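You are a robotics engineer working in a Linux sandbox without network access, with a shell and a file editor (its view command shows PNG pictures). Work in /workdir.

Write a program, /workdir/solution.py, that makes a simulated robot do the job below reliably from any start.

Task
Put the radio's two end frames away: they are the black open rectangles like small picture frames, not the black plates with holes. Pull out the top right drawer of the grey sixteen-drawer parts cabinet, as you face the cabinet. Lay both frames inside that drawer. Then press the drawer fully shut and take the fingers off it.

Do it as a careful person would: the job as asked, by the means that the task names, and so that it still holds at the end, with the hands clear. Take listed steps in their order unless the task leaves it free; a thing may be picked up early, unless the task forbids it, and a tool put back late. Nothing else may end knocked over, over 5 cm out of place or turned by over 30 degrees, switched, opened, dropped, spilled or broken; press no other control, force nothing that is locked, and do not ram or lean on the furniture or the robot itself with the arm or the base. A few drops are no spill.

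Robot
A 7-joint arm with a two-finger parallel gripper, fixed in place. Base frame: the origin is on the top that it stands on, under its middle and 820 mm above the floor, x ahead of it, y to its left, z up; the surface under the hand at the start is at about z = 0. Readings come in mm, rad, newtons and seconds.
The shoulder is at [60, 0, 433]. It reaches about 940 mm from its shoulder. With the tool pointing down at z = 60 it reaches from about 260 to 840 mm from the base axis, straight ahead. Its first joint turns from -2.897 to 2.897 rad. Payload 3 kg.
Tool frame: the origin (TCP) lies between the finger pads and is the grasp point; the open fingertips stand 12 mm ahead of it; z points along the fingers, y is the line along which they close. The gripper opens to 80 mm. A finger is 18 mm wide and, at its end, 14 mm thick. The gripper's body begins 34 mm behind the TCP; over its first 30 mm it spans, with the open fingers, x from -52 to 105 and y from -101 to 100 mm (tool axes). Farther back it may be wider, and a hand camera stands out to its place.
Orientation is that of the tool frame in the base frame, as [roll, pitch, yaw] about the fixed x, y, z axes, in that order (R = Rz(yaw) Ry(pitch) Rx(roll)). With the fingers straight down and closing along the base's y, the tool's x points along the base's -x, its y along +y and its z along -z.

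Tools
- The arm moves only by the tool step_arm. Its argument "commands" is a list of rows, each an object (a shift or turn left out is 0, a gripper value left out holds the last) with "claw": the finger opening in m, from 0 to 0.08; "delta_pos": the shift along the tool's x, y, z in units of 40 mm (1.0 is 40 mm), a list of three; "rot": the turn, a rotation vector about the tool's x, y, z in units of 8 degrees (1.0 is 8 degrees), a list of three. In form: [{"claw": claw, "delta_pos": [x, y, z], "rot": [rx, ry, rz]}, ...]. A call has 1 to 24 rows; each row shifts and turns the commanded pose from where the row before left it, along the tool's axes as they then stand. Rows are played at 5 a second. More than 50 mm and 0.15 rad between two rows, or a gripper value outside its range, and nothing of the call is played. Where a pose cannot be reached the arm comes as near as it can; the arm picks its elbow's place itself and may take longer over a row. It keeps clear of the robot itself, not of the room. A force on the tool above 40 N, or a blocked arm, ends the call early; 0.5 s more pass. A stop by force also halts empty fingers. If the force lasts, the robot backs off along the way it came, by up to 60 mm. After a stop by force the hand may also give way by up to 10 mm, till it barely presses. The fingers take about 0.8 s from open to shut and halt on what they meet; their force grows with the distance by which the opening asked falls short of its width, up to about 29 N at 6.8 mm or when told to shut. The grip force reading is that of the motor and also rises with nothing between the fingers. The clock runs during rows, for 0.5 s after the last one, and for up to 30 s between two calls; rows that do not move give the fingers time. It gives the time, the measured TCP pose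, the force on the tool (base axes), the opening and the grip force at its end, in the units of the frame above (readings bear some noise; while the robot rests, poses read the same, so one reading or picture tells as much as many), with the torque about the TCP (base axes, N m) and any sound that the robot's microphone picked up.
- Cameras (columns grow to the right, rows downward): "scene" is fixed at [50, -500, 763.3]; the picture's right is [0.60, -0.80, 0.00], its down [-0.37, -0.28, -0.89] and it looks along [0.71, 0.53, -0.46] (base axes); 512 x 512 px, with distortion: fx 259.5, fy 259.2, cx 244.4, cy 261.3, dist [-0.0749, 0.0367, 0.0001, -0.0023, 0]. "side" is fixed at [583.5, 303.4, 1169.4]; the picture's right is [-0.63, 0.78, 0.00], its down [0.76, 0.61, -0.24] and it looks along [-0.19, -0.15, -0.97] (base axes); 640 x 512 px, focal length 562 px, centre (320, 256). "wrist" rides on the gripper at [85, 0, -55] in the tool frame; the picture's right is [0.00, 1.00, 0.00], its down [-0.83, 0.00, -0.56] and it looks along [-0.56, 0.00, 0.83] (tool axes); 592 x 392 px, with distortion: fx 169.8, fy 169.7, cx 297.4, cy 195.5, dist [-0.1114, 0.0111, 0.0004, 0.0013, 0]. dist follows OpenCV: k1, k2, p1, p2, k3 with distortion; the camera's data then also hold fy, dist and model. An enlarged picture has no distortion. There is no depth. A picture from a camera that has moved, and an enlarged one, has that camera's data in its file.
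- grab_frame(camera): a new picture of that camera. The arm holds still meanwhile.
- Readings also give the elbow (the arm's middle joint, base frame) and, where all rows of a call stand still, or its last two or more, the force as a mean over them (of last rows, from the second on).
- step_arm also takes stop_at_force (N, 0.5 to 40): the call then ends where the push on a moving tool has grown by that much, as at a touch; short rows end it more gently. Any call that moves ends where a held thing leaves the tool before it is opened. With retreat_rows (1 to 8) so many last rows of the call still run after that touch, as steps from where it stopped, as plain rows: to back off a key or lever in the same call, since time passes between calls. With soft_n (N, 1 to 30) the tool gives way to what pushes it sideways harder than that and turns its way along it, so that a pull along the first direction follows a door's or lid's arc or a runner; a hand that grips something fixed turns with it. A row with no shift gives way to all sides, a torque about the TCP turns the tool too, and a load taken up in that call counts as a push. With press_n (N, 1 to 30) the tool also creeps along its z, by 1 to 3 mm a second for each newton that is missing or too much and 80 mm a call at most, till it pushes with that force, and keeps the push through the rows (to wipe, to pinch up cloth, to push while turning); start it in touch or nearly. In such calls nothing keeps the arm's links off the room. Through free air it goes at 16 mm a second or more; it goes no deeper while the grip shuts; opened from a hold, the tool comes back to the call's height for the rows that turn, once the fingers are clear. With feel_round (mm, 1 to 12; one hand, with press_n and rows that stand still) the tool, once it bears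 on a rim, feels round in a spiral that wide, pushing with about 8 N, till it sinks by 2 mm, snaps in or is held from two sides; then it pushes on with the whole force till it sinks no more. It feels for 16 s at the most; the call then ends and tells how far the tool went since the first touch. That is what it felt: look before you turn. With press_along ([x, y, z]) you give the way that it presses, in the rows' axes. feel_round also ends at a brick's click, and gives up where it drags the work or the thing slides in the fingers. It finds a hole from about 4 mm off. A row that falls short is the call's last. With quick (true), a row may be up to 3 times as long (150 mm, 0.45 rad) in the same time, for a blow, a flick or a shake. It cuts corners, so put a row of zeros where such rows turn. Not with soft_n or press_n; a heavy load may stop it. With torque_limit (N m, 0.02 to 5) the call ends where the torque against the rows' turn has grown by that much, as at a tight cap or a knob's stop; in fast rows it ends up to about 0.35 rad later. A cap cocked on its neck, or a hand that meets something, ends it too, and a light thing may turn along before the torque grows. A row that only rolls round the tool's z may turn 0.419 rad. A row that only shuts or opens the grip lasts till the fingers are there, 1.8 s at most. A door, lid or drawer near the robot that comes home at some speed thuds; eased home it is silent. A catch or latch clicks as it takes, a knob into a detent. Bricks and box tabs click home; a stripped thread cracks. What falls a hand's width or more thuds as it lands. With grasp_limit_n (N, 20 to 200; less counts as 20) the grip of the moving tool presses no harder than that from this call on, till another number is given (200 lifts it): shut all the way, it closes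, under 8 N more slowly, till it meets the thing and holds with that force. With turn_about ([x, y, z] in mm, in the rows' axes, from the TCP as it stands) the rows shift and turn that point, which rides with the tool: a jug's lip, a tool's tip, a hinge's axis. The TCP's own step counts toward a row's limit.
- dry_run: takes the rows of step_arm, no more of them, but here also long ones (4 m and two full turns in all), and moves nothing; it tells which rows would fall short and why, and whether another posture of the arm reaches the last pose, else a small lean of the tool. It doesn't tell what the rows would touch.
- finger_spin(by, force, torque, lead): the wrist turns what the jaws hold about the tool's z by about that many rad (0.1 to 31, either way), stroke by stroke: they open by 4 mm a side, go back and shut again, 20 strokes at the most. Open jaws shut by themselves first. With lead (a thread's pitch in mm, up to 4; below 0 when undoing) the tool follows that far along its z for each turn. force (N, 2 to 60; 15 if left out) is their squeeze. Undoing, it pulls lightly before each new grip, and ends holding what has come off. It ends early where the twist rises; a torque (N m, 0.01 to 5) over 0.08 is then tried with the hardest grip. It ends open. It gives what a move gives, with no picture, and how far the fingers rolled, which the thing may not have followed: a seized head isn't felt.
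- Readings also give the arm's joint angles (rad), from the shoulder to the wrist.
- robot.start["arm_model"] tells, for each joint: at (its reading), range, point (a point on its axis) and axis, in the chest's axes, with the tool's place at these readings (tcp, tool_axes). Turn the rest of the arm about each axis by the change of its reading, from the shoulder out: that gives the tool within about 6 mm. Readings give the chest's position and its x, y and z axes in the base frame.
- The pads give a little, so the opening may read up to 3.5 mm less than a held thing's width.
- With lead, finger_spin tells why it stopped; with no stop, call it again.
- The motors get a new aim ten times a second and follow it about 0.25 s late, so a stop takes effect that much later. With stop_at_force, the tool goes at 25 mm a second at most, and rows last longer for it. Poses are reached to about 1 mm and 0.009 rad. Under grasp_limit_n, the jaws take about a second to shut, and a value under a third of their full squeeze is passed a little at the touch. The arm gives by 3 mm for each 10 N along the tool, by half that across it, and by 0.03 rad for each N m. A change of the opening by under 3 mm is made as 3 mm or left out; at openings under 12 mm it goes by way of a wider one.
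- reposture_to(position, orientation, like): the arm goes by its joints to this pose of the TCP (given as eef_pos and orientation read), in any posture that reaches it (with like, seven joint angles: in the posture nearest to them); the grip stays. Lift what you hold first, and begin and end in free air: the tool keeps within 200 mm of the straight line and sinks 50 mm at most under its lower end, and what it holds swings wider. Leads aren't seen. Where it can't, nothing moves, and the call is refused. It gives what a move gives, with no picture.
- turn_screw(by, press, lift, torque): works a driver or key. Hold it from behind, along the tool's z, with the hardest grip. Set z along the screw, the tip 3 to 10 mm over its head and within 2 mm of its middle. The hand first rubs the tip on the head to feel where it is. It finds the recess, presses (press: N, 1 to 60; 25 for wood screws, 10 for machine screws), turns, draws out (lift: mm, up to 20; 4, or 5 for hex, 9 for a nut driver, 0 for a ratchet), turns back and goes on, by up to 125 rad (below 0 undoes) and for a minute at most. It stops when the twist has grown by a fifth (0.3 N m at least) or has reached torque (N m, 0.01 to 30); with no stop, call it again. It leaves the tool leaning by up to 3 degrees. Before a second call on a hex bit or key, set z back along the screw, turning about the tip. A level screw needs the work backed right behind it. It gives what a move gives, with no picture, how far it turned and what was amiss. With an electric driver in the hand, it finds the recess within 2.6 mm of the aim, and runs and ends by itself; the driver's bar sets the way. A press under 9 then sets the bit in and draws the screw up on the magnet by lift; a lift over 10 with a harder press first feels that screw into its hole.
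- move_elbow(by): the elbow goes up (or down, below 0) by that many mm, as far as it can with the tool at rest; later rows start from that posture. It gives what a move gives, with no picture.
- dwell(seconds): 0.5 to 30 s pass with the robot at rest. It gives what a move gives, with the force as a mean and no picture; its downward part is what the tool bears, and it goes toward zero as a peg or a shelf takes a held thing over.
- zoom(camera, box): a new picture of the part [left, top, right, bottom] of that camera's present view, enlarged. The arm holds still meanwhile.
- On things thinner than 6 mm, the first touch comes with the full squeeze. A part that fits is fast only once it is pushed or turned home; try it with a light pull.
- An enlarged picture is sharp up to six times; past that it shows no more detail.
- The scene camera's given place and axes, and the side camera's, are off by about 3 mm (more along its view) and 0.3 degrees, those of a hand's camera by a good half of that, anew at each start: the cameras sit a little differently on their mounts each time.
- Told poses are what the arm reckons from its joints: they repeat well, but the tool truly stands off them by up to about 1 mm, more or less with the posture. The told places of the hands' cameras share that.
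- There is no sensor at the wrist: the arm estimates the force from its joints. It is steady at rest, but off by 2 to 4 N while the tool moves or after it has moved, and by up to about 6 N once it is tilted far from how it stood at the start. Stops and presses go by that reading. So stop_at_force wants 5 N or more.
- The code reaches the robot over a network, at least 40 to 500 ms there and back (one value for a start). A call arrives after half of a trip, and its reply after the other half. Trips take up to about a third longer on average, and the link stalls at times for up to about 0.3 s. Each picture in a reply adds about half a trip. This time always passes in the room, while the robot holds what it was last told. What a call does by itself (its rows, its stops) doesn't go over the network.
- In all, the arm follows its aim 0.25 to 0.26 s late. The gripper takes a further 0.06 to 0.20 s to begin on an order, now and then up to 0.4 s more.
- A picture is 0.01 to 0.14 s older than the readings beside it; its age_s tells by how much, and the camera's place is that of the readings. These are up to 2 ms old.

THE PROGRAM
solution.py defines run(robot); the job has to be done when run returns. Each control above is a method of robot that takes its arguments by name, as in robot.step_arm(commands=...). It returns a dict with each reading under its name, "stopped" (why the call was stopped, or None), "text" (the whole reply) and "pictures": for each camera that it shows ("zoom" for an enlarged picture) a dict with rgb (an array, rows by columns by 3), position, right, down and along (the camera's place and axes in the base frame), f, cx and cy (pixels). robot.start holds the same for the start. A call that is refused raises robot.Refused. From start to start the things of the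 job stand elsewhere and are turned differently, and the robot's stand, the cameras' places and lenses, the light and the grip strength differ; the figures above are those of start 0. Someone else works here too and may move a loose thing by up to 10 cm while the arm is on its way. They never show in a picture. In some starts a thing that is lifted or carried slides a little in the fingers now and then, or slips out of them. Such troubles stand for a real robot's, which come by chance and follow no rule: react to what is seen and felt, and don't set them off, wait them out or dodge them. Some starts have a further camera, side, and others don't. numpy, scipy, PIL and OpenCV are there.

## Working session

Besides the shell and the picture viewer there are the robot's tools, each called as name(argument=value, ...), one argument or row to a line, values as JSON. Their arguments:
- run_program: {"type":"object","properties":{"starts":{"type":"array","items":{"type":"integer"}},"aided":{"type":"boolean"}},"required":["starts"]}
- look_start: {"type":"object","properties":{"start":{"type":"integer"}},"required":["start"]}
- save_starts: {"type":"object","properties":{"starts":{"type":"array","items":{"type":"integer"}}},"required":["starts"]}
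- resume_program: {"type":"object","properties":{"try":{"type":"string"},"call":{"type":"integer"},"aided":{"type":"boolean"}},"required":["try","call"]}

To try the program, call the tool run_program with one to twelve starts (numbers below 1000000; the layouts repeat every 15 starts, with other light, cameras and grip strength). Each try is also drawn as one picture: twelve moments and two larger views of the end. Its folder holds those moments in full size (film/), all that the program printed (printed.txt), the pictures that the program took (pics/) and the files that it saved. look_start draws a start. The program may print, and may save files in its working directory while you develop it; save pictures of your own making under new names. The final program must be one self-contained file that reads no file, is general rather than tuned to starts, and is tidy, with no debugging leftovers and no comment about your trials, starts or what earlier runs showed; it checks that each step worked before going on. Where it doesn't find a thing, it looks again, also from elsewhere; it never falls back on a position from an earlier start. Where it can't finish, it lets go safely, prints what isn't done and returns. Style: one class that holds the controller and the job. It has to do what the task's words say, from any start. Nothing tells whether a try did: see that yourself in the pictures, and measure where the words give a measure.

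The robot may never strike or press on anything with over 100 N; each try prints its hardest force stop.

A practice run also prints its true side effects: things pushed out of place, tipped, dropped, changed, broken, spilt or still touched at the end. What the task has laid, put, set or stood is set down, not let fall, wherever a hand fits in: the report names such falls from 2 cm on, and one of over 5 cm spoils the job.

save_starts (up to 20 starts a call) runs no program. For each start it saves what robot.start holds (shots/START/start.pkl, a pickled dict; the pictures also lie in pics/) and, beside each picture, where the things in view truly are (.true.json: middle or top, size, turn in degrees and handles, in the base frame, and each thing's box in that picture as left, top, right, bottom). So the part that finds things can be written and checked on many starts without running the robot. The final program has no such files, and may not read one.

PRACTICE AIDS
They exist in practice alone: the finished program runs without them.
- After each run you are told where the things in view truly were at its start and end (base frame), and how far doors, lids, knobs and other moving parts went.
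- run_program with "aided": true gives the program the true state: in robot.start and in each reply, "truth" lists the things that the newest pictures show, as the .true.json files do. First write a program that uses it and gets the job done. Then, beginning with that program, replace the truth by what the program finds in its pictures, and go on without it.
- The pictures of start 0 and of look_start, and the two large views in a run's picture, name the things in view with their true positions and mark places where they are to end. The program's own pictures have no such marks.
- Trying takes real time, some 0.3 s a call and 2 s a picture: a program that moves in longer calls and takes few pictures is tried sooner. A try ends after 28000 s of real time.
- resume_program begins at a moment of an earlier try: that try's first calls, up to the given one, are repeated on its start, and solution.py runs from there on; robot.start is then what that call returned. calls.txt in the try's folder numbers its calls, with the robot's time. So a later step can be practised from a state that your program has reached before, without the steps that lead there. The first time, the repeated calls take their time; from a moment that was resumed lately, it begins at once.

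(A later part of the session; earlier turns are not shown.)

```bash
            weight = seen * np.abs(slope) ** 2 / (np.abs(slope) ** 2 + 0.02 ** 2)
            if z in level:
                (u_y, u_x), (v_y, v_x) = np.gradient(u), np.gradient(v)
                normal = slope.real * (u_x + 1j * u_y) + slope.imag * (v_x + 1j * v_y)
                level[z] += weight * np.exp(2j * np.angle(normal))
            else:
                u_up, v_up, _ = project(view, floor + (z + 1) * UP)
                angle = np.angle(slope * (u_up - u - 1j * (v_up - v)))
                upright -= weight * np.cos(2 * angle) / len(upright_heights)
    return level, cv2.GaussianBlur(upright, (0, 0), 0.8)


def find_cabinet(views):
    """The cabinet's pose, searched for all round the robot, and the share of its edges found."""
    pitch, outline = 5.0, outline_edges()
    floor = grid(np.zeros(3), 1200, pitch)
    level, upright = edge_maps(views, floor, {a[2] for a, _, _ in outline})
    size, middle = floor.shape[:2], floor.shape[0] // 2
    faces_robot = (np.linalg.norm(floor, axis=2) < 1000) & (floor[..., 0] < -250)

    def at(image, x, y):
        return np.roll(image, (-round(y / pitch), -round(x / pitch)), axis=(0, 1))

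    peaks = []
    for yaw in np.radians(np.arange(0, 360, 2.0)):
        turn = cv2.getRotationMatrix2D((middle, middle), np.degrees(yaw), 1)
        lines = {z: cv2.warpAffine((ways * np.exp(-2j * yaw)).real.astype(np.float32), turn, size)
                 for z, ways in level.items()}
        posts = cv2.warpAffine(upright, turn, size)
        score = sum(at(posts, 0, COLUMN / 2 - k * COLUMN) for k in range(5))
        for a, b, _ in outline:
            length = np.abs(np.subtract(a, b)[:2] / pitch).astype(int) | 1
            line = cv2.blur(lines[a[2]], tuple(length.tolist()))
            score += (1 if a[0] == b[0] else -1) * at(line, (a[0] + b[0]) / 2, (a[1] + b[1]) / 2)
        score[~faces_robot] = -np.inf
        for _ in range(2):
            row, column = np.unravel_index(np.argmax(score), size)
            peaks.append((score[row, column], [*turned(yaw * UP) @ floor[row, column], yaw]))
            score[max(row - 9, 0):row + 10, max(column - 9, 0):column + 10] = -np.inf
    poses = []
    for _, pose in sorted(peaks, key=lambda peak: -peak[0]):
        if all(np.linalg.norm(np.subtract(pose, other)[:2]) > 45 for other in poses):
            poses.append(pose)
    edges = outline + front_edges(range(4), range(4))
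    return max((fit_cabinet(views, edges, pose, [15, 15, 2, 0.05], (14, 8, 5))
                for pose in poses[:10]), key=lambda fit: fit[1])


# ---------------------------------------------------------------- the frames

def spot_frames(view, centre, half, pitch=1.5):
    """Dark open rectangles on the level square round `centre`, as (score, centre, yaw)."""
    points = grid(centre, half, pitch)
    size, middle, pad = points.shape[0], points.shape[0] // 2, round(52 / pitch)
    top, seen = shades(view, points)
    usable = cv2.erode(seen.astype(np.uint8), np.ones((pad, pad), np.uint8))

    def at(image, x, y):
        row, column = pad + round(y / pitch), pad + round(x / pitch)
        return image[row:row + size, column:column + size]

    peaks = []
    for yaw in np.radians(np.arange(0, 180, 5.0)):
        turn = cv2.getRotationMatrix2D((middle, middle), np.degrees(yaw), 1)
        image = cv2.warpAffine(top, turn, (size, size), borderMode=cv2.BORDER_REPLICATE)
        along, across = (np.pad(cv2.blur(image, (round(x / pitch) | 1, round(y / pitch) | 1)),
                                pad, mode="edge") for x, y in ((19, 4), (4, 19)))
        strips = [[at(along, x, side * y) for y in (19, 6, 29)]
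                  for side in (-1, 1) for x in (-21, 0, 21)]
        strips += [[at(across, side * x, 0) for x in (39, 27, 49)] for side in (-1, 1)]
        inner = np.clip([inside - bar for bar, inside, _ in strips], -0.5, 0.5)
        outer = np.clip([outside - bar for bar, _, outside in strips], -0.5, 0.5)
        score = (inner.mean(axis=0) + outer.mean(axis=0) + np.sort(inner, axis=0)[1]) / 1.5
        score[cv2.warpAffine(usable, turn, (size, size), flags=cv2.INTER_NEAREST) == 0] = -1
        tips = (score == cv2.dilate(score, np.ones((9, 9), np.uint8))) & (score > 0.45)
        for row, column in np.argwhere(tips):
            offset = turned(yaw * UP) @ np.array([column - middle, row - middle, 0]) * pitch
            peaks.append((float(score[row, column]), centre + offset, yaw))
    found = []
    for peak in sorted(peaks, key=lambda peak: -peak[0]):
        if all(np.linalg.norm(peak[1] - other[1]) > 25 for other in found):
            found.append(peak)
    return found


def frame_edges(frame, view):
    """The outline that a frame shows to a view: a wall facing the camera ends at its foot."""
    eye = (view["eye"] - frame.centre) @ frame.axes
    points, tangents, ways = [], [], []
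    for side in (-1, 1):
        for way, along, distance, span in (
                (side * EY, EX, frame.width, 36),
                (-side * EY, EX, LONG_BAR - frame.width - side * frame.skew, 27),
                (side * EX, EY, frame.length, 16),
                (-side * EX, EY, END_BAR - frame.length, 7)):
            foot = -FRAME_THICK * (eye @ way > distance)
            steps = np.linspace(-span, span, span // 2 + 4)
            points.append(way * distance + foot * UP + steps[:, None] * along)
            tangents.append(np.tile(along, (len(steps), 1)))
            ways.append(np.tile(way, (len(steps), 1)))
    turn = frame.axes.T
    return np.vstack(points) @ turn + frame.centre, np.vstack(tangents) @ turn, np.vstack(ways) @ turn


def level_frame(centre, yaw):
    return Frame(centre, turned(yaw * UP), 42.5, 23.0, 0.0)


def fit_frame(views, guess, reaches, rise, tilt, size):
    """Fits a frame near a guess; its height, tilt and size may stray by about so much."""
    def frame(values):
        return Frame(guess.centre + values[:3], guess.axes @ turned(values[3:6]),
                     *(np.array(guess[2:]) + values[6:]))

    spread = [6, 6, rise, tilt, tilt, 0.15, 0.5 * size, size, 2 * size]
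    values, share = fit_edges(views, lambda trial, view: frame_edges(frame(trial), view),
                              np.zeros(9), spread, reaches, 0.15)
    return frame(values), share


def is_black(frame, view):
    """Whether a frame's bars are clearly darker than the rest of the picture."""
    x, y = np.meshgrid(np.linspace(-30, 30, 12), [4 - frame.width, frame.width - 4])
    bars, _ = shades(view, frame.centre + np.dstack([x, y, 0 * x]) @ frame.axes.T)
    return np.median(bars) < np.median(view["log"]) - 0.25


def stereo_heights(first, second, centre, half, cell):
    """The height of what stands on each cell of a square, from two views; nan if not seen."""
    base = (second["eye"] - first["eye"]) * FLAT
    points = grid(centre, half + 90, 1.0, unit(base))
    images = [shades(view, points) for view in (first, second)]
    matcher = cv2.StereoSGBM_create(-16, 80, 5, 200, 1600, 1, 0, 8, 40, 2, cv2.STEREO_SGBM_MODE_HH)
    slip = matcher.compute(*(np.uint8(np.clip((top - 2.3) * 75, 0, 255) * seen)
                             for top, seen in images)) / 16
    good = (slip > -16) & cv2.erode(np.uint8(images[0][1]), np.ones((7, 7))).astype(bool)
    nearer = slip[good] / (np.linalg.norm(base) + slip[good])
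    cloud = points[good] + (first["eye"] - points[good]) * nearer[:, None]
    size = 2 * round(half / cell) + 1
    cells = np.round((cloud - centre)[:, :2] / cell).astype(int) + size // 2
    inside = ((cells >= 0) & (cells < size)).all(axis=1)
    heights = np.full((size, size), np.nan, np.float32)
    np.fmax.at(heights, (cells[inside, 1], cells[inside, 0]), cloud[inside, 2])
    return heights


def standing_things(views, centre, half=140, cell=2.0):
    """Points on the tops of the things round `centre`, from three views in an L."""
    heights = np.fmin(stereo_heights(views[0], views[1], centre, half, cell),
                      stereo_heights(views[2], views[1], centre, half, cell))
    heights = cv2.medianBlur(np.nan_to_num(heights, nan=centre[2]), 3)
    tall = heights > centre[2] + 8
    return grid(centre * FLAT, half, cell)[tall] + heights[tall][:, None] * UP


def litter(frame, view, pitch=0.5):
    """Points in and round a frame at which a lead, a screw or the like lies."""
    local = grid(-FRAME_THICK * UP, 75, pitch)
    points = frame.centre + local @ frame.axes.T
    top, seen = shades(view, points)
    top = cv2.GaussianBlur(top, (0, 0), 1.5)
    bars = np.zeros(top.shape, bool)
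    eye = (view["eye"] - frame.centre) @ frame.axes
    for z in (-FRAME_THICK, 0):
        x, y, _ = np.moveaxis(local + (eye - local) * (z + FRAME_THICK) / (eye[2] + FRAME_THICK), 2, 0)
        bars |= ((np.abs(x) < frame.length + 1.2) & (np.abs(y) < frame.width + 1.2)
                 & ((np.abs(x) > frame.length - END_BAR - 1.2)
                    | (np.abs(y - frame.skew) > frame.width - LONG_BAR - 1.2)))
    usual = np.median(top[seen & ~bars])
    top[bars] = usual
    ground = cv2.medianBlur(np.uint8(np.clip((top - usual) * 80 + 128, 0, 255)), 41)
    odd = np.abs(top - usual - (ground - 128.0) / 80) > 0.3
    return points[seen & ~bars & (odd | (top < usual - 0.55))]


def clearance(tcp, axes, points):
    """How far the hand's underside stays above points, a few stray ones aside."""
    x, y, z = ((points - tcp) @ axes).T
    gaps = np.full(len(points), np.inf)
    for low, high, half, underside in UNDERSIDE:
        under = (x > low - 3) & (x < high + 3) & (np.abs(y) < half + 3)
        gaps[under] = np.minimum(gaps[under], z[under] - underside)
    return np.sort(np.append(gaps, np.full(6, 50.0)))[5]


def jaw_opening(bar_width):
    return bar_width + 9.0


def plan_grasps(frame, things, scraps):
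    """Ways to pinch one bar of a frame, one finger in its opening, the best first."""
    sites = [(x * EX + (side * (frame.width - LONG_BAR / 2) + frame.skew / 2) * EY, EX,
              LONG_BAR - side * frame.skew, 0.05 * abs(x) + 0.3 * side * frame.skew)
             for side in (-1, 1) for x in range(-15, 16, 5)]
    sites += [(side * (frame.length - END_BAR / 2) * EX + 0.4 * frame.skew * EY, EY, END_BAR, 14.0)
              for side in (-1, 1)]
    steep = frame.axes[2, 2] < np.cos(np.radians(7))
    grasps = []
    for place, along, width, cost in sites:
        bar = frame.centre + frame.axes @ place
        for way in (frame.axes @ along, -frame.axes @ along):
            down = -frame.axes[:, 2]
            axes = np.column_stack([way, np.cross(down, way), down]) if steep else tool_axes(way)
            turn = twist(bar, axes)
            if not TWIST_RANGE[0] < turn < TWIST_RANGE[1]:
                continue
            x, y, _ = np.abs((scraps - bar) @ axes).T
            in_the_way = np.sum((x < FINGER_HALF + 2) & (y < jaw_opening(width) / 2 + TIP_THICK + 2))
            room = clearance(bar + axes[:, 2] * (FRAME_THICK - FINGERTIP), axes, things)
            grasps.append(Grasp(cost + 0.8 * abs(turn) + min(in_the_way / 3, 25)
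                                + 0.1 * max(0, 20 - room) + 2 * min(max(0, 2 - room), 25),
                                bar, axes, width, along is EY))
    return sorted(grasps, key=lambda grasp: grasp.cost)


# ---------------------------------------------------------------- the controller and the job

class FrameStower:
    def __init__(self, robot):
        self.robot = robot
        self.read(robot.start)
        self.aim, self.aim_axes = self.at, self.axes
        self.camera_shift = np.zeros(3)
        self.lens = make_view(robot.start["pictures"]["wrist"], self.camera_shift)
        self.cabinet = None        # x, y, z, yaw
        self.opening = 0.0
        self.sightings = []        # where frames were last seen
        self.failed_grasps = []
        self.stowed = 0

    # ---- moving

    def read(self, reply):
        self.at = np.array(reply["eef_pos"], float)
        self.axes = Rotation.from_euler("xyz", reply["orientation"]).as_matrix()
        self.gap = reply["finger_gap"]
        return reply["stopped"]

    def follow(self, poses, **options):
        """Plays one row for each pose. Tells whether the last was reached without a stop."""
        for first in range(0, len(poses), 24):
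            path, rows = [(self.aim, self.aim_axes)] + poses[first:first + 24], []
            for (place, axes), (next_place, next_axes) in zip(path, path[1:]):
                turn = Rotation.from_matrix(axes.T @ next_axes).as_rotvec(degrees=True)
                rows.append({"delta_pos": ((next_place - place) @ axes / 40).tolist(),
                             "rot": (turn / 8).tolist()})
            stopped = self.read(self.robot.step_arm(commands=rows, **options))
            self.aim, self.aim_axes = path[-1]
            if stopped or np.linalg.norm(self.at - self.aim) > 6:
                self.aim, self.aim_axes = self.at, self.axes
                return False
        return True

    def line(self, place, axes=None, step=35.0, **options):
        """A straight move."""
        axes = self.aim_axes if axes is None else axes
        turn = Rotation.from_matrix(self.aim_axes.T @ axes).as_rotvec()
        count = 1 + int(max(np.linalg.norm(place - self.aim) / step, np.linalg.norm(turn) / 0.13))
        return self.follow([(self.aim + (place - self.aim) * t, self.aim_axes @ turned(turn * t))
                            for t in np.arange(1, count + 1) / count], **options)

    def swing(self, place, axes, step=40.0):
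        """A move round the base that starts and ends softly and keeps the wrist in its span."""
        ends = np.array([[bearing(p - SHOULDER), np.linalg.norm((p - SHOULDER)[:2]), p[2], twist(p, a)]
                         for p, a in ((self.aim, self.aim_axes), (place, axes))])
        leans = [Rotation.from_matrix(tool_axes(a[:, 0]).T @ a).as_rotvec()
                 for a in (self.aim_axes, axes)]
        change = ends[1] - ends[0]
        length = np.linalg.norm([change[0] * ends[:, 1].max(), change[1], change[2]])
        angle = abs(change[0] + change[3]) + np.linalg.norm(leans[1] - leans[0])
        count = 1 + int(np.pi / 2 * max(length / step, angle / 0.14))
        poses = []
        for t in (1 - np.cos(np.pi * np.arange(1, count + 1) / count)) / 2:
            azimuth, radius, z, turn = ends[0] + change * t
            poses.append((SHOULDER + radius * heading(azimuth) + z * UP,
                          tool_axes(-heading(azimuth + turn))
                          @ turned(leans[0] + (leans[1] - leans[0]) * t)))
        return self.follow(poses)

    def reposture(self, place, axes):
        """Goes to a pose by the joints, into the posture with the elbow straight up."""
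        like = [bearing(place - SHOULDER), -0.2, 0, 2.2, 0, 1.0, -twist(place, axes)]
        stopped = self.read(self.robot.reposture_to(
            position=place.tolist(), like=[float(angle) for angle in like],
            orientation=Rotation.from_matrix(axes).as_euler("xyz").tolist()))
        self.aim, self.aim_axes = place, axes
        if stopped or np.linalg.norm(self.at - place) > 6:
            self.aim, self.aim_axes = self.at, self.axes
            raise Unfinished("the arm was stopped on its way")

    def travel(self, place, axes):
        """Takes the empty hand to a pose: up, across at a safe height, and down."""
        safe = HIGH if self.near_cabinet(self.aim) or self.near_cabinet(place) else LOW
        if self.aim[2] < safe - 5:
            self.line(self.aim * FLAT + safe * UP)
        above = place * FLAT + max(place[2], safe) * UP
        if not self.swing(above, axes):
            self.line(self.aim * FLAT + max(self.aim[2], HIGH + 60) * UP)
            self.reposture(place * FLAT + max(place[2], HIGH + 60) * UP, axes)
        if np.linalg.norm(self.aim - place) > 0.5 and not self.line(place, axes):
            raise Unfinished("the hand could not get to where it had to")

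    def set_jaws(self, opening):
        self.read(self.robot.step_arm(commands=[{"claw": float(opening) / 1000}]))

    # ---- looking

    def picture(self, box=None):
        if box is None:
            return self.robot.grab_frame(camera="wrist")["pictures"]["wrist"]
        return self.robot.zoom(camera="wrist", box=box)["pictures"]["zoom"]

    def box_round(self, points):
        """The part of the hand camera's view that holds these points."""
        lens = dict(self.lens, eye=CAMERA_AT, axes=CAMERA_AXES)
        u, v, _ = project(lens, (points.reshape(-1, 3) - self.at) @ self.axes)
        rows, columns = lens["grey"].shape
        return [int(np.clip(u.min(), 0, columns - 40)), int(np.clip(v.min(), 0, rows - 40)),
                int(np.clip(u.max(), 40, columns)), int(np.clip(v.max(), 40, rows))]

    def look(self, centre=None, half=0.0):
        """The hand camera's view, enlarged to the level square round `centre` if given."""
        box = None
        if centre is not None:
            box = self.box_round(grid(centre, half, half, unit(self.axes[:, 0] * FLAT)))
        return make_view(self.picture(box), self.camera_shift)

    def calibrate(self):
        """Finds where the hand camera truly sits, once the fingers are seen clearly."""
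        pads = np.array([(x, y, z) for x in (-20, 25) for y in (-62, 62) for z in (-8, 22)])
        picture = self.picture(self.box_round(self.at + pads @ self.axes.T))
        shift, share = fit_camera_shift(picture, self.gap)
        if share > 0.85:
            self.camera_shift = shift

    def survey_from(self, azimuth):
        """Looks over the bench from high up, notes the frames seen, and gives the wide view."""
        out = heading(np.radians(azimuth))
        place = SHOULDER + SURVEY_RADIUS * out + SURVEY_HEIGHT * UP
        move = self.travel if self.camera_shift.any() else self.reposture
        move(place, tool_axes(-out, np.radians(15)))
        if not self.camera_shift.any():
            self.calibrate()
        centre = SHOULDER + 500 * out + FRAME_THICK * UP
        close = self.look(centre, 260)
        for height in (0, 22, 45):
            for _, spot, yaw in spot_frames(close, centre + height * UP, 400)[:6]:
                frame, share = fit_frame([close], level_frame(spot, yaw), (6, 4, 2.5), 0.5, 0.05, 1)
                if share > 0.8 and is_black(frame, close) and not self.in_drawer(frame.centre, close):
                    self.note(frame.centre)
        return self.look()

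    def note(self, place):
        if all(np.linalg.norm((place - other)[:2]) > 45 for other in self.sightings):
            self.sightings.append(place)

    # ---- the cabinet

    def cabinet_point(self, x, y, z):
        return self.cabinet[:3] + turned(self.cabinet[3] * UP) @ np.array([x, y, z])

    def in_cabinet_axes(self, points):
        return (points - self.cabinet[:3]) @ turned(self.cabinet[3] * UP)

    def near_cabinet(self, place):
        if self.cabinet is None:
            return False
        x, y, _ = self.in_cabinet_axes(place)
        return x < PULL + 150 and y < CABINET_RIGHT + 125

    def in_drawer(self, place, view):
        """Whether what seems to lie at `place` may be seen in the open drawer instead."""
        if self.cabinet is None or self.opening < 50:
            return False
        eye, place = self.in_cabinet_axes(view["eye"]), self.in_cabinet_axes(place)
        x, y, _ = eye + (place - eye) * (eye[2] - DRAWER_FLOOR) / (eye[2] - place[2])
        return abs(y) < DRAWER_HALF and x < self.opening

    def drawer_axes(self, lean=0.0):
        return tool_axes(heading(self.cabinet[3]), lean)

    def locate_cabinet(self):
        views = []
        for azimuths in ((85, 45, 5), (105, 65, 25, -15, -50)):
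            views += [self.survey_from(azimuth) for azimuth in azimuths]
            pose, share = find_cabinet(views)
            if share > 0.38 and self.measure_cabinet(pose):
                return
        raise Unfinished("the parts cabinet was not found")

    def measure_cabinet(self, pose):
        """Measures the pose from near by, and makes sure that this is the right column."""
        for _ in range(3):
            self.cabinet, views = pose, []
            for x, y, z in ((85, -85, 385), (85, 10, 350)):
                self.travel(self.cabinet_point(x, y, z), self.drawer_axes(TAB_LEAN))
                views.append(self.look(self.cabinet_point(0, y / 2 - 10, 240), 115))
            pose, share = fit_cabinet(views, front_edges(range(3), range(2)), pose,
                                      [8, 8, 3, 0.03], (10, 5, 2.5))
            beyond, own = (fit_cabinet(views[1:], front_edges([column], range(2)), pose,
                                       [0.1, 0.1, 0.1, 0.001], (4,))[1] for column in (-1, 0))
            if share > 0.5 and own > 0.6 and beyond < 0.5:
                self.cabinet = pose
                return True
            step = COLUMN if beyond >= 0.5 else -COLUMN if own <= 0.6 else 0
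            pose = pose + np.append(turned(pose[3] * UP) @ EY * step, 0)
        self.cabinet = None
        return False

    def measure_opening(self):
        """Looks how far the drawer stands out, by its tab."""
        self.travel(self.cabinet_point(self.opening + 10, 0, 350), self.drawer_axes())
        view = self.look(self.cabinet_point(self.opening / 2 + 10, 0, TAB_HIGH), self.opening / 2 + 45)
        out = np.append(heading(self.cabinet[3]), 0)
        fits = [fit_cabinet([view], tab_edges(), self.cabinet + out * distance,
                            [3, 0.3, 0.1, 0.002], (3, 1.6), 1.5)
                for distance in np.arange(0, PULL + 8, 4)]
        pose, share = max(fits, key=lambda fit: fit[1])
        print("opening", (pose - self.cabinet) @ out, share)
        if share > 0.6:
            self.opening = (pose - self.cabinet) @ out
        return share > 0.6

    def open_drawer(self):
        """Pinches the tab by its side edges and pulls until the drawer is seen to be out."""
        axes, out = self.drawer_axes(TAB_LEAN), heading(self.cabinet[3])
        for _ in range(3):
            grip = self.cabinet_point(self.opening + TAB_FRONT - 1, 0, TAB_HIGH + 2)
            self.travel(grip + 30 * out, axes)
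            self.set_jaws(2 * TAB_HALF + 17)
            self.line(grip, axes, step=5, stop_at_force=7)
            self.set_jaws(0)
            if abs(self.gap - 2 * TAB_HALF) < 4:
                start = self.at
                self.line(self.aim + (PULL - self.opening) * out, axes, step=5, stop_at_force=18)
                self.opening += (self.at - start) @ out
            self.set_jaws(2 * TAB_HALF + 17)
            self.line(self.aim + 20 * out, axes)
            print("pulled", self.opening)
            self.measure_opening()
            if self.opening > PULL - 4:
                return
        raise Unfinished("the drawer could not be pulled out")

    def shut_drawer(self):
        """Eases the drawer home with the shut fingers on its tab, and looks whether it is."""
        axes, out = self.drawer_axes(TAB_LEAN), heading(self.cabinet[3])
        home = self.cabinet_point(TAB_FRONT + FINGERTIP, 0, TAB_HIGH + 2)
        for force in (8, 14):
            self.travel(home + (self.opening + 20) * out, axes)
            self.set_jaws(0)
            if self.line(home + 8 * out, axes, step=5, stop_at_force=force + 4):
                self.line(home - 10 * out, axes, step=1.5, stop_at_force=force)
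            self.opening = max(0.0, (self.at - home) @ out)
            print("pushed", (self.at - home) @ out)
            self.line(self.aim + 40 * out, axes, step=15)
            self.measure_opening()
            if self.opening < 2.5:
                return
        raise Unfinished(f"the drawer still stands out by {self.opening:.0f} mm")

    # ---- the frames

    def inspect(self, place):
        """Measures the frame near a place from three sides. Gives it with its grasps, or None."""
        for _ in range(3):
            out = unit((place - SHOULDER) * FLAT)
            left, views = np.cross(UP, out), []
            for ahead, aside in ((-15, 30), (30, 30), (30, -30)):
                self.travel(self.view_place(place + ahead * out + aside * left), tool_axes(-out))
                views.append(self.look(place, 150))
            fits = [fit_frame(views, level_frame(spot, yaw), (9, 5, 3, 1.5), 12, 0.15, 1)
                    for height in (5, 25, 48)
                    for _, spot, yaw in spot_frames(views[2], place * FLAT + height * UP, 170)[:3]]
            fits = [fit for fit in fits if fit[1] > 0.6 and is_black(fit[0], views[2])]
            if not fits:
                return None
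            frame, share = max(fits, key=lambda fit: fit[1] - np.linalg.norm(fit[0].centre - place) / 500)
            offset, place = np.linalg.norm((frame.centre - place)[:2]), frame.centre
            if offset < 30:
                close = self.look(place, 65)
                frame, share = fit_frame(views + [close], frame, (3, 1.5), 5, 0.1, 1)
                things = standing_things(views, place - FRAME_THICK * UP)
                return frame, plan_grasps(frame, things, litter(frame, close))
        return None

    def view_place(self, place):
        """A place for the hand above `place`, clear of the cabinet and of the wall behind it."""
        x, y, z = self.in_cabinet_axes(place)
        place = self.cabinet_point(max(x, 90 - CABINET_DEPTH), y, z + 225)
        return place * FLAT + max(place[2], HIGH) * UP if self.near_cabinet(place) else place

    def pick(self, frame, grasps):
        """Takes the frame by one bar. Gives the grasp and the frame in tool axes, or None."""
        grasps = [grasp for grasp in grasps if not any(
            np.linalg.norm(grasp.bar - other.bar) < 8 and grasp.axes[:, 0] @ other.axes[:, 0] > 0.9
            for other in self.failed_grasps)] or grasps
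        grasp = grasps[0]
        down = grasp.axes[:, 2]
        print("grasp", np.round(grasp.bar, 1), round(grasp.cost, 1), round(grasp.width, 1), grasp.at_end, round(twist(grasp.bar, grasp.axes), 2))
        self.set_jaws(jaw_opening(grasp.width))
        self.travel(grasp.bar - 75 * down, grasp.axes)
        seen, share = fit_frame([self.look(frame.centre, 55)], frame, (4, 2, 1.5), 0.2, 0.005, 0.1)
        moved = (seen.centre - frame.centre) * FLAT
        print("hover", np.round(moved, 1), share)
        if share < 0.6 or np.linalg.norm(moved) > 4:
            return None
        bar = seen.centre + seen.axes @ ((grasp.bar - frame.centre) @ frame.axes)
        self.line(bar - (FINGERTIP + 45) * down, grasp.axes)
        if self.line(bar - (FINGERTIP + 4) * down, grasp.axes, step=5, stop_at_force=6):
            if not self.line(bar + (FRAME_THICK + 3 - FINGERTIP) * down, grasp.axes, step=1.5, stop_at_force=5):
                self.line(self.aim - 0.5 * down, grasp.axes)
        depth = (self.at - bar) @ down + FINGERTIP
        print("depth", depth, np.round((self.at - bar) @ grasp.axes, 1))
        if depth > 2.5:
            self.set_jaws(0)
            print("gap", self.gap)
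            held = seen._replace(centre=(seen.centre - self.at) @ self.axes, axes=self.axes.T @ seen.axes)
            if self.holds(grasp) and self.line(self.aim - 30 * down, grasp.axes, step=5, stop_at_force=10) and self.holds(grasp):
                return grasp, held
            self.set_jaws(jaw_opening(grasp.width))
        self.failed_grasps.append(grasp)
        self.line(bar - 75 * down, grasp.axes, step=15)
        return None

    def holds(self, grasp):
        return grasp.width - 3.5 < self.gap < grasp.width + 1.5

    def laying_pose(self, grasp, held):
        """The deepest pose in the open drawer for the hand with this frame in it."""
        out, right = heading(self.cabinet[3]), heading(self.cabinet[3] + np.pi / 2)
        front, side = self.opening + DRAWER_INNER_FRONT, np.sign(held.centre[1])
        finger = grasp.width / 2 + ROOT_THICK + 2
        if grasp.at_end:
            # The hand lies along the drawer and slopes from the cabinet's top to the front rim.
            x = (finger + front - abs(held.centre[1]) - held.length) / 2
            slope = (CABINET_TOP - DRAWER_RIM) / front
            axes = turned(slope * right) @ tool_axes(side * right)
            y, z = -side * held.centre[0], CABINET_TOP - slope * x
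        else:
            axes = self.drawer_axes()
            x = np.clip(68.0, held.length + 4 - held.centre[0], front - held.length - 5 - held.centre[0])
            y, z = side * (abs(held.centre[1]) + held.width - finger) / 2, DRAWER_RIM
        return self.cabinet_point(x, y, z + 2 + PALM), axes

    def lay_in_drawer(self, grasp, held):
        """Carries the frame to the drawer and lays it in. Tells whether it was held till then."""
        place, axes = self.laying_pose(grasp, held)
        above = place * FLAT + HIGH * UP
        carried = (self.line(self.aim * FLAT + HIGH * UP, step=30) and self.swing(above, axes, step=35))
        print("carried", carried, self.gap)
        if not self.holds(grasp):
            return False
        in_world = held._replace(centre=self.at + self.axes @ held.centre, axes=self.axes @ held.axes)
        seen, share = fit_frame([self.look(in_world.centre, 55)], in_world, (6, 3, 1.5), 1, 0.05, 0.1)
        print("in hand", np.round(held.centre, 1), np.round((seen.centre - self.at) @ self.axes, 1), np.round(Rotation.from_matrix(in_world.axes.T @ seen.axes).as_rotvec(degrees=True), 1), share)
        self.line(place + 52 * UP, axes)
        ok = self.line(place, axes, step=4, stop_at_force=6)
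        print("laid", ok, np.round(self.in_cabinet_axes(self.at), 1), self.gap)
        if not self.holds(grasp):
            return False
        self.set_jaws(max(self.gap + 4.5, 12.5))
        self.line(place * FLAT + HIGH * UP, axes, step=15)
        self.look(self.cabinet_point(60, 0, DRAWER_FLOOR), 70)
        return True

    def stow_frames(self):
        for _ in range(12):
            if self.stowed == FRAME_COUNT:
                return
            for azimuth in (45, 5, 85, 25, 65, -30):
                if self.sightings:
                    break
                self.survey_from(azimuth)
            if not self.sightings:
                raise Unfinished("a frame was not found")
            found = self.inspect(self.sightings.pop(0))
            if found is None:
                continue
            print("frame", np.round(found[0].centre, 1))
            picked = self.pick(*found)
            if picked and self.lay_in_drawer(*picked):
                self.stowed += 1
            else:
                self.sightings.insert(0, found[0].centre)
        raise Unfinished("a frame could not be picked up")

    def run(self):
        try:
            self.locate_cabinet()
            print("cabinet", np.round(self.cabinet_point(-73, 0, 0), 1), np.degrees(self.cabinet[3]), np.round(self.sightings))
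            self.open_drawer()
            self.stow_frames()
            self.shut_drawer()
        except Unfinished as trouble:
            print("Not done:", trouble)


def run(robot):
    FrameStower(robot).run()
EOF
cp dev/main.py solution.py; cd dev; cat > t11.py <<'EOF'
from main import *; from ld import *; import time
np.set_printoptions(precision=1,suppress=True,linewidth=200)
tiles=[]
for L in logs():
    s=fit_camera_shift(L['fing'],L['fing']['gap'])[0]
    for k,f in enumerate(L['frames']):
        if k==0 and L['name'][-2:] not in('20','23'): continue
        V=[make_view(L[f'f{k}_{j}'],s) for j in range(3)]; C=make_view(L[f'c{k}'],s)
        fr,sh=fit_frame(V+[C],level_frame(np.array(f['centre'])+[0,0,2],np.radians(f['yaw'])),(9,5,3,1.5),12,.15,1)
        t=time.time(); th=standing_things(V,fr.centre-5*UP); sc=litter(fr,C); G=plan_grasps(fr,th,sc); g=G[0]
        print(L['name'],round(sh,2),round(time.time()-t,1),is_black(fr,V[1]),[(round(x.cost,1),x.at_end,round(clearance(x.bar-7*x.axes[:,2],x.axes,th),1)) for x in G[:2]])
        P=grid(fr.centre*FLAT,140,.75); u,v,_=project(V[1],P); im=cv2.convertScaleAbs(sample(L[f'f{k}_1']['rgb'][:,:,::-1].copy(),u,v),alpha=1.3)
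        px=lambda p:np.round((p-P[0,0])[...,:2]/.75).astype(int)
        for (a,b),z in zip(px(th),th[:,2]):
            if z>35: cv2.circle(im,(a,b),1,(0,200,0) if z<44 else (0,255,255) if z<50 else (0,0,255),-1)
        q=px(sc); im[q[:,1],q[:,0]]=(255,0,255)
        for lo,hi,hf in ((-9,9,jaw_opening(g.width)/2+14.5),(-22,22,100),(72,106,18),(-53,-30,20)):
            cv2.polylines(im,[px(g.bar+np.array([[lo,-hf,0],[hi,-hf,0],[hi,hf,0],[lo,hf,0]])@g.axes.T)],True,(255,255,0),1)
        tiles.append(im)
cv2.imwrite('m.png',np.vstack([np.hstack(tiles[k:k+5]) for k in range(0,len(tiles),5)]))
EOF
python3 t11.py
```

```text
006_start20 0.99 0.2 True [(np.float64(10.9), False, np.float64(-0.6)), (np.float64(25.3), False, np.float64(-0.6))]
006_start20 1.0 0.2 True [(np.float64(9.6), False, np.float64(4.1)), (np.float64(10.3), False, np.float64(4.1))]
006_start22 0.96 0.2 True [(np.float64(24.4), False, np.float64(50.0)), (np.float64(24.7), False, np.float64(50.0))]
006_start23 1.0 0.2 True [(np.float64(8.3), False, np.float64(0.3)), (np.float64(23.3), False, np.float64(50.0))]
006_start23 0.99 0.2 True [(np.float64(24.5), False, np.float64(50.0)), (np.float64(24.7), False, np.float64(50.0))]
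006_start25 1.0 0.2 True [(np.float64(24.4), False, np.float64(23.5)), (np.float64(24.7), False, np.float64(23.9))]
006_start26 0.92 0.2 True [(np.float64(24.4), False, np.float64(48.2)), (np.float64(24.7), False, np.float64(48.6))]
006_start29 0.99 0.2 True [(np.float64(40.1), True, np.float64(9.7)), (np.float64(40.8), True, np.float64(2.7))]
006_start33 0.99 0.2 True [(np.float64(6.8), False, np.float64(4.6)), (np.float64(6.9), False, np.float64(4.6))]
006_start36 0.96 0.2 True [(np.float64(24.6), False, np.float64(19.1)), (np.float64(24.7), False, np.float64(23.0))]
```

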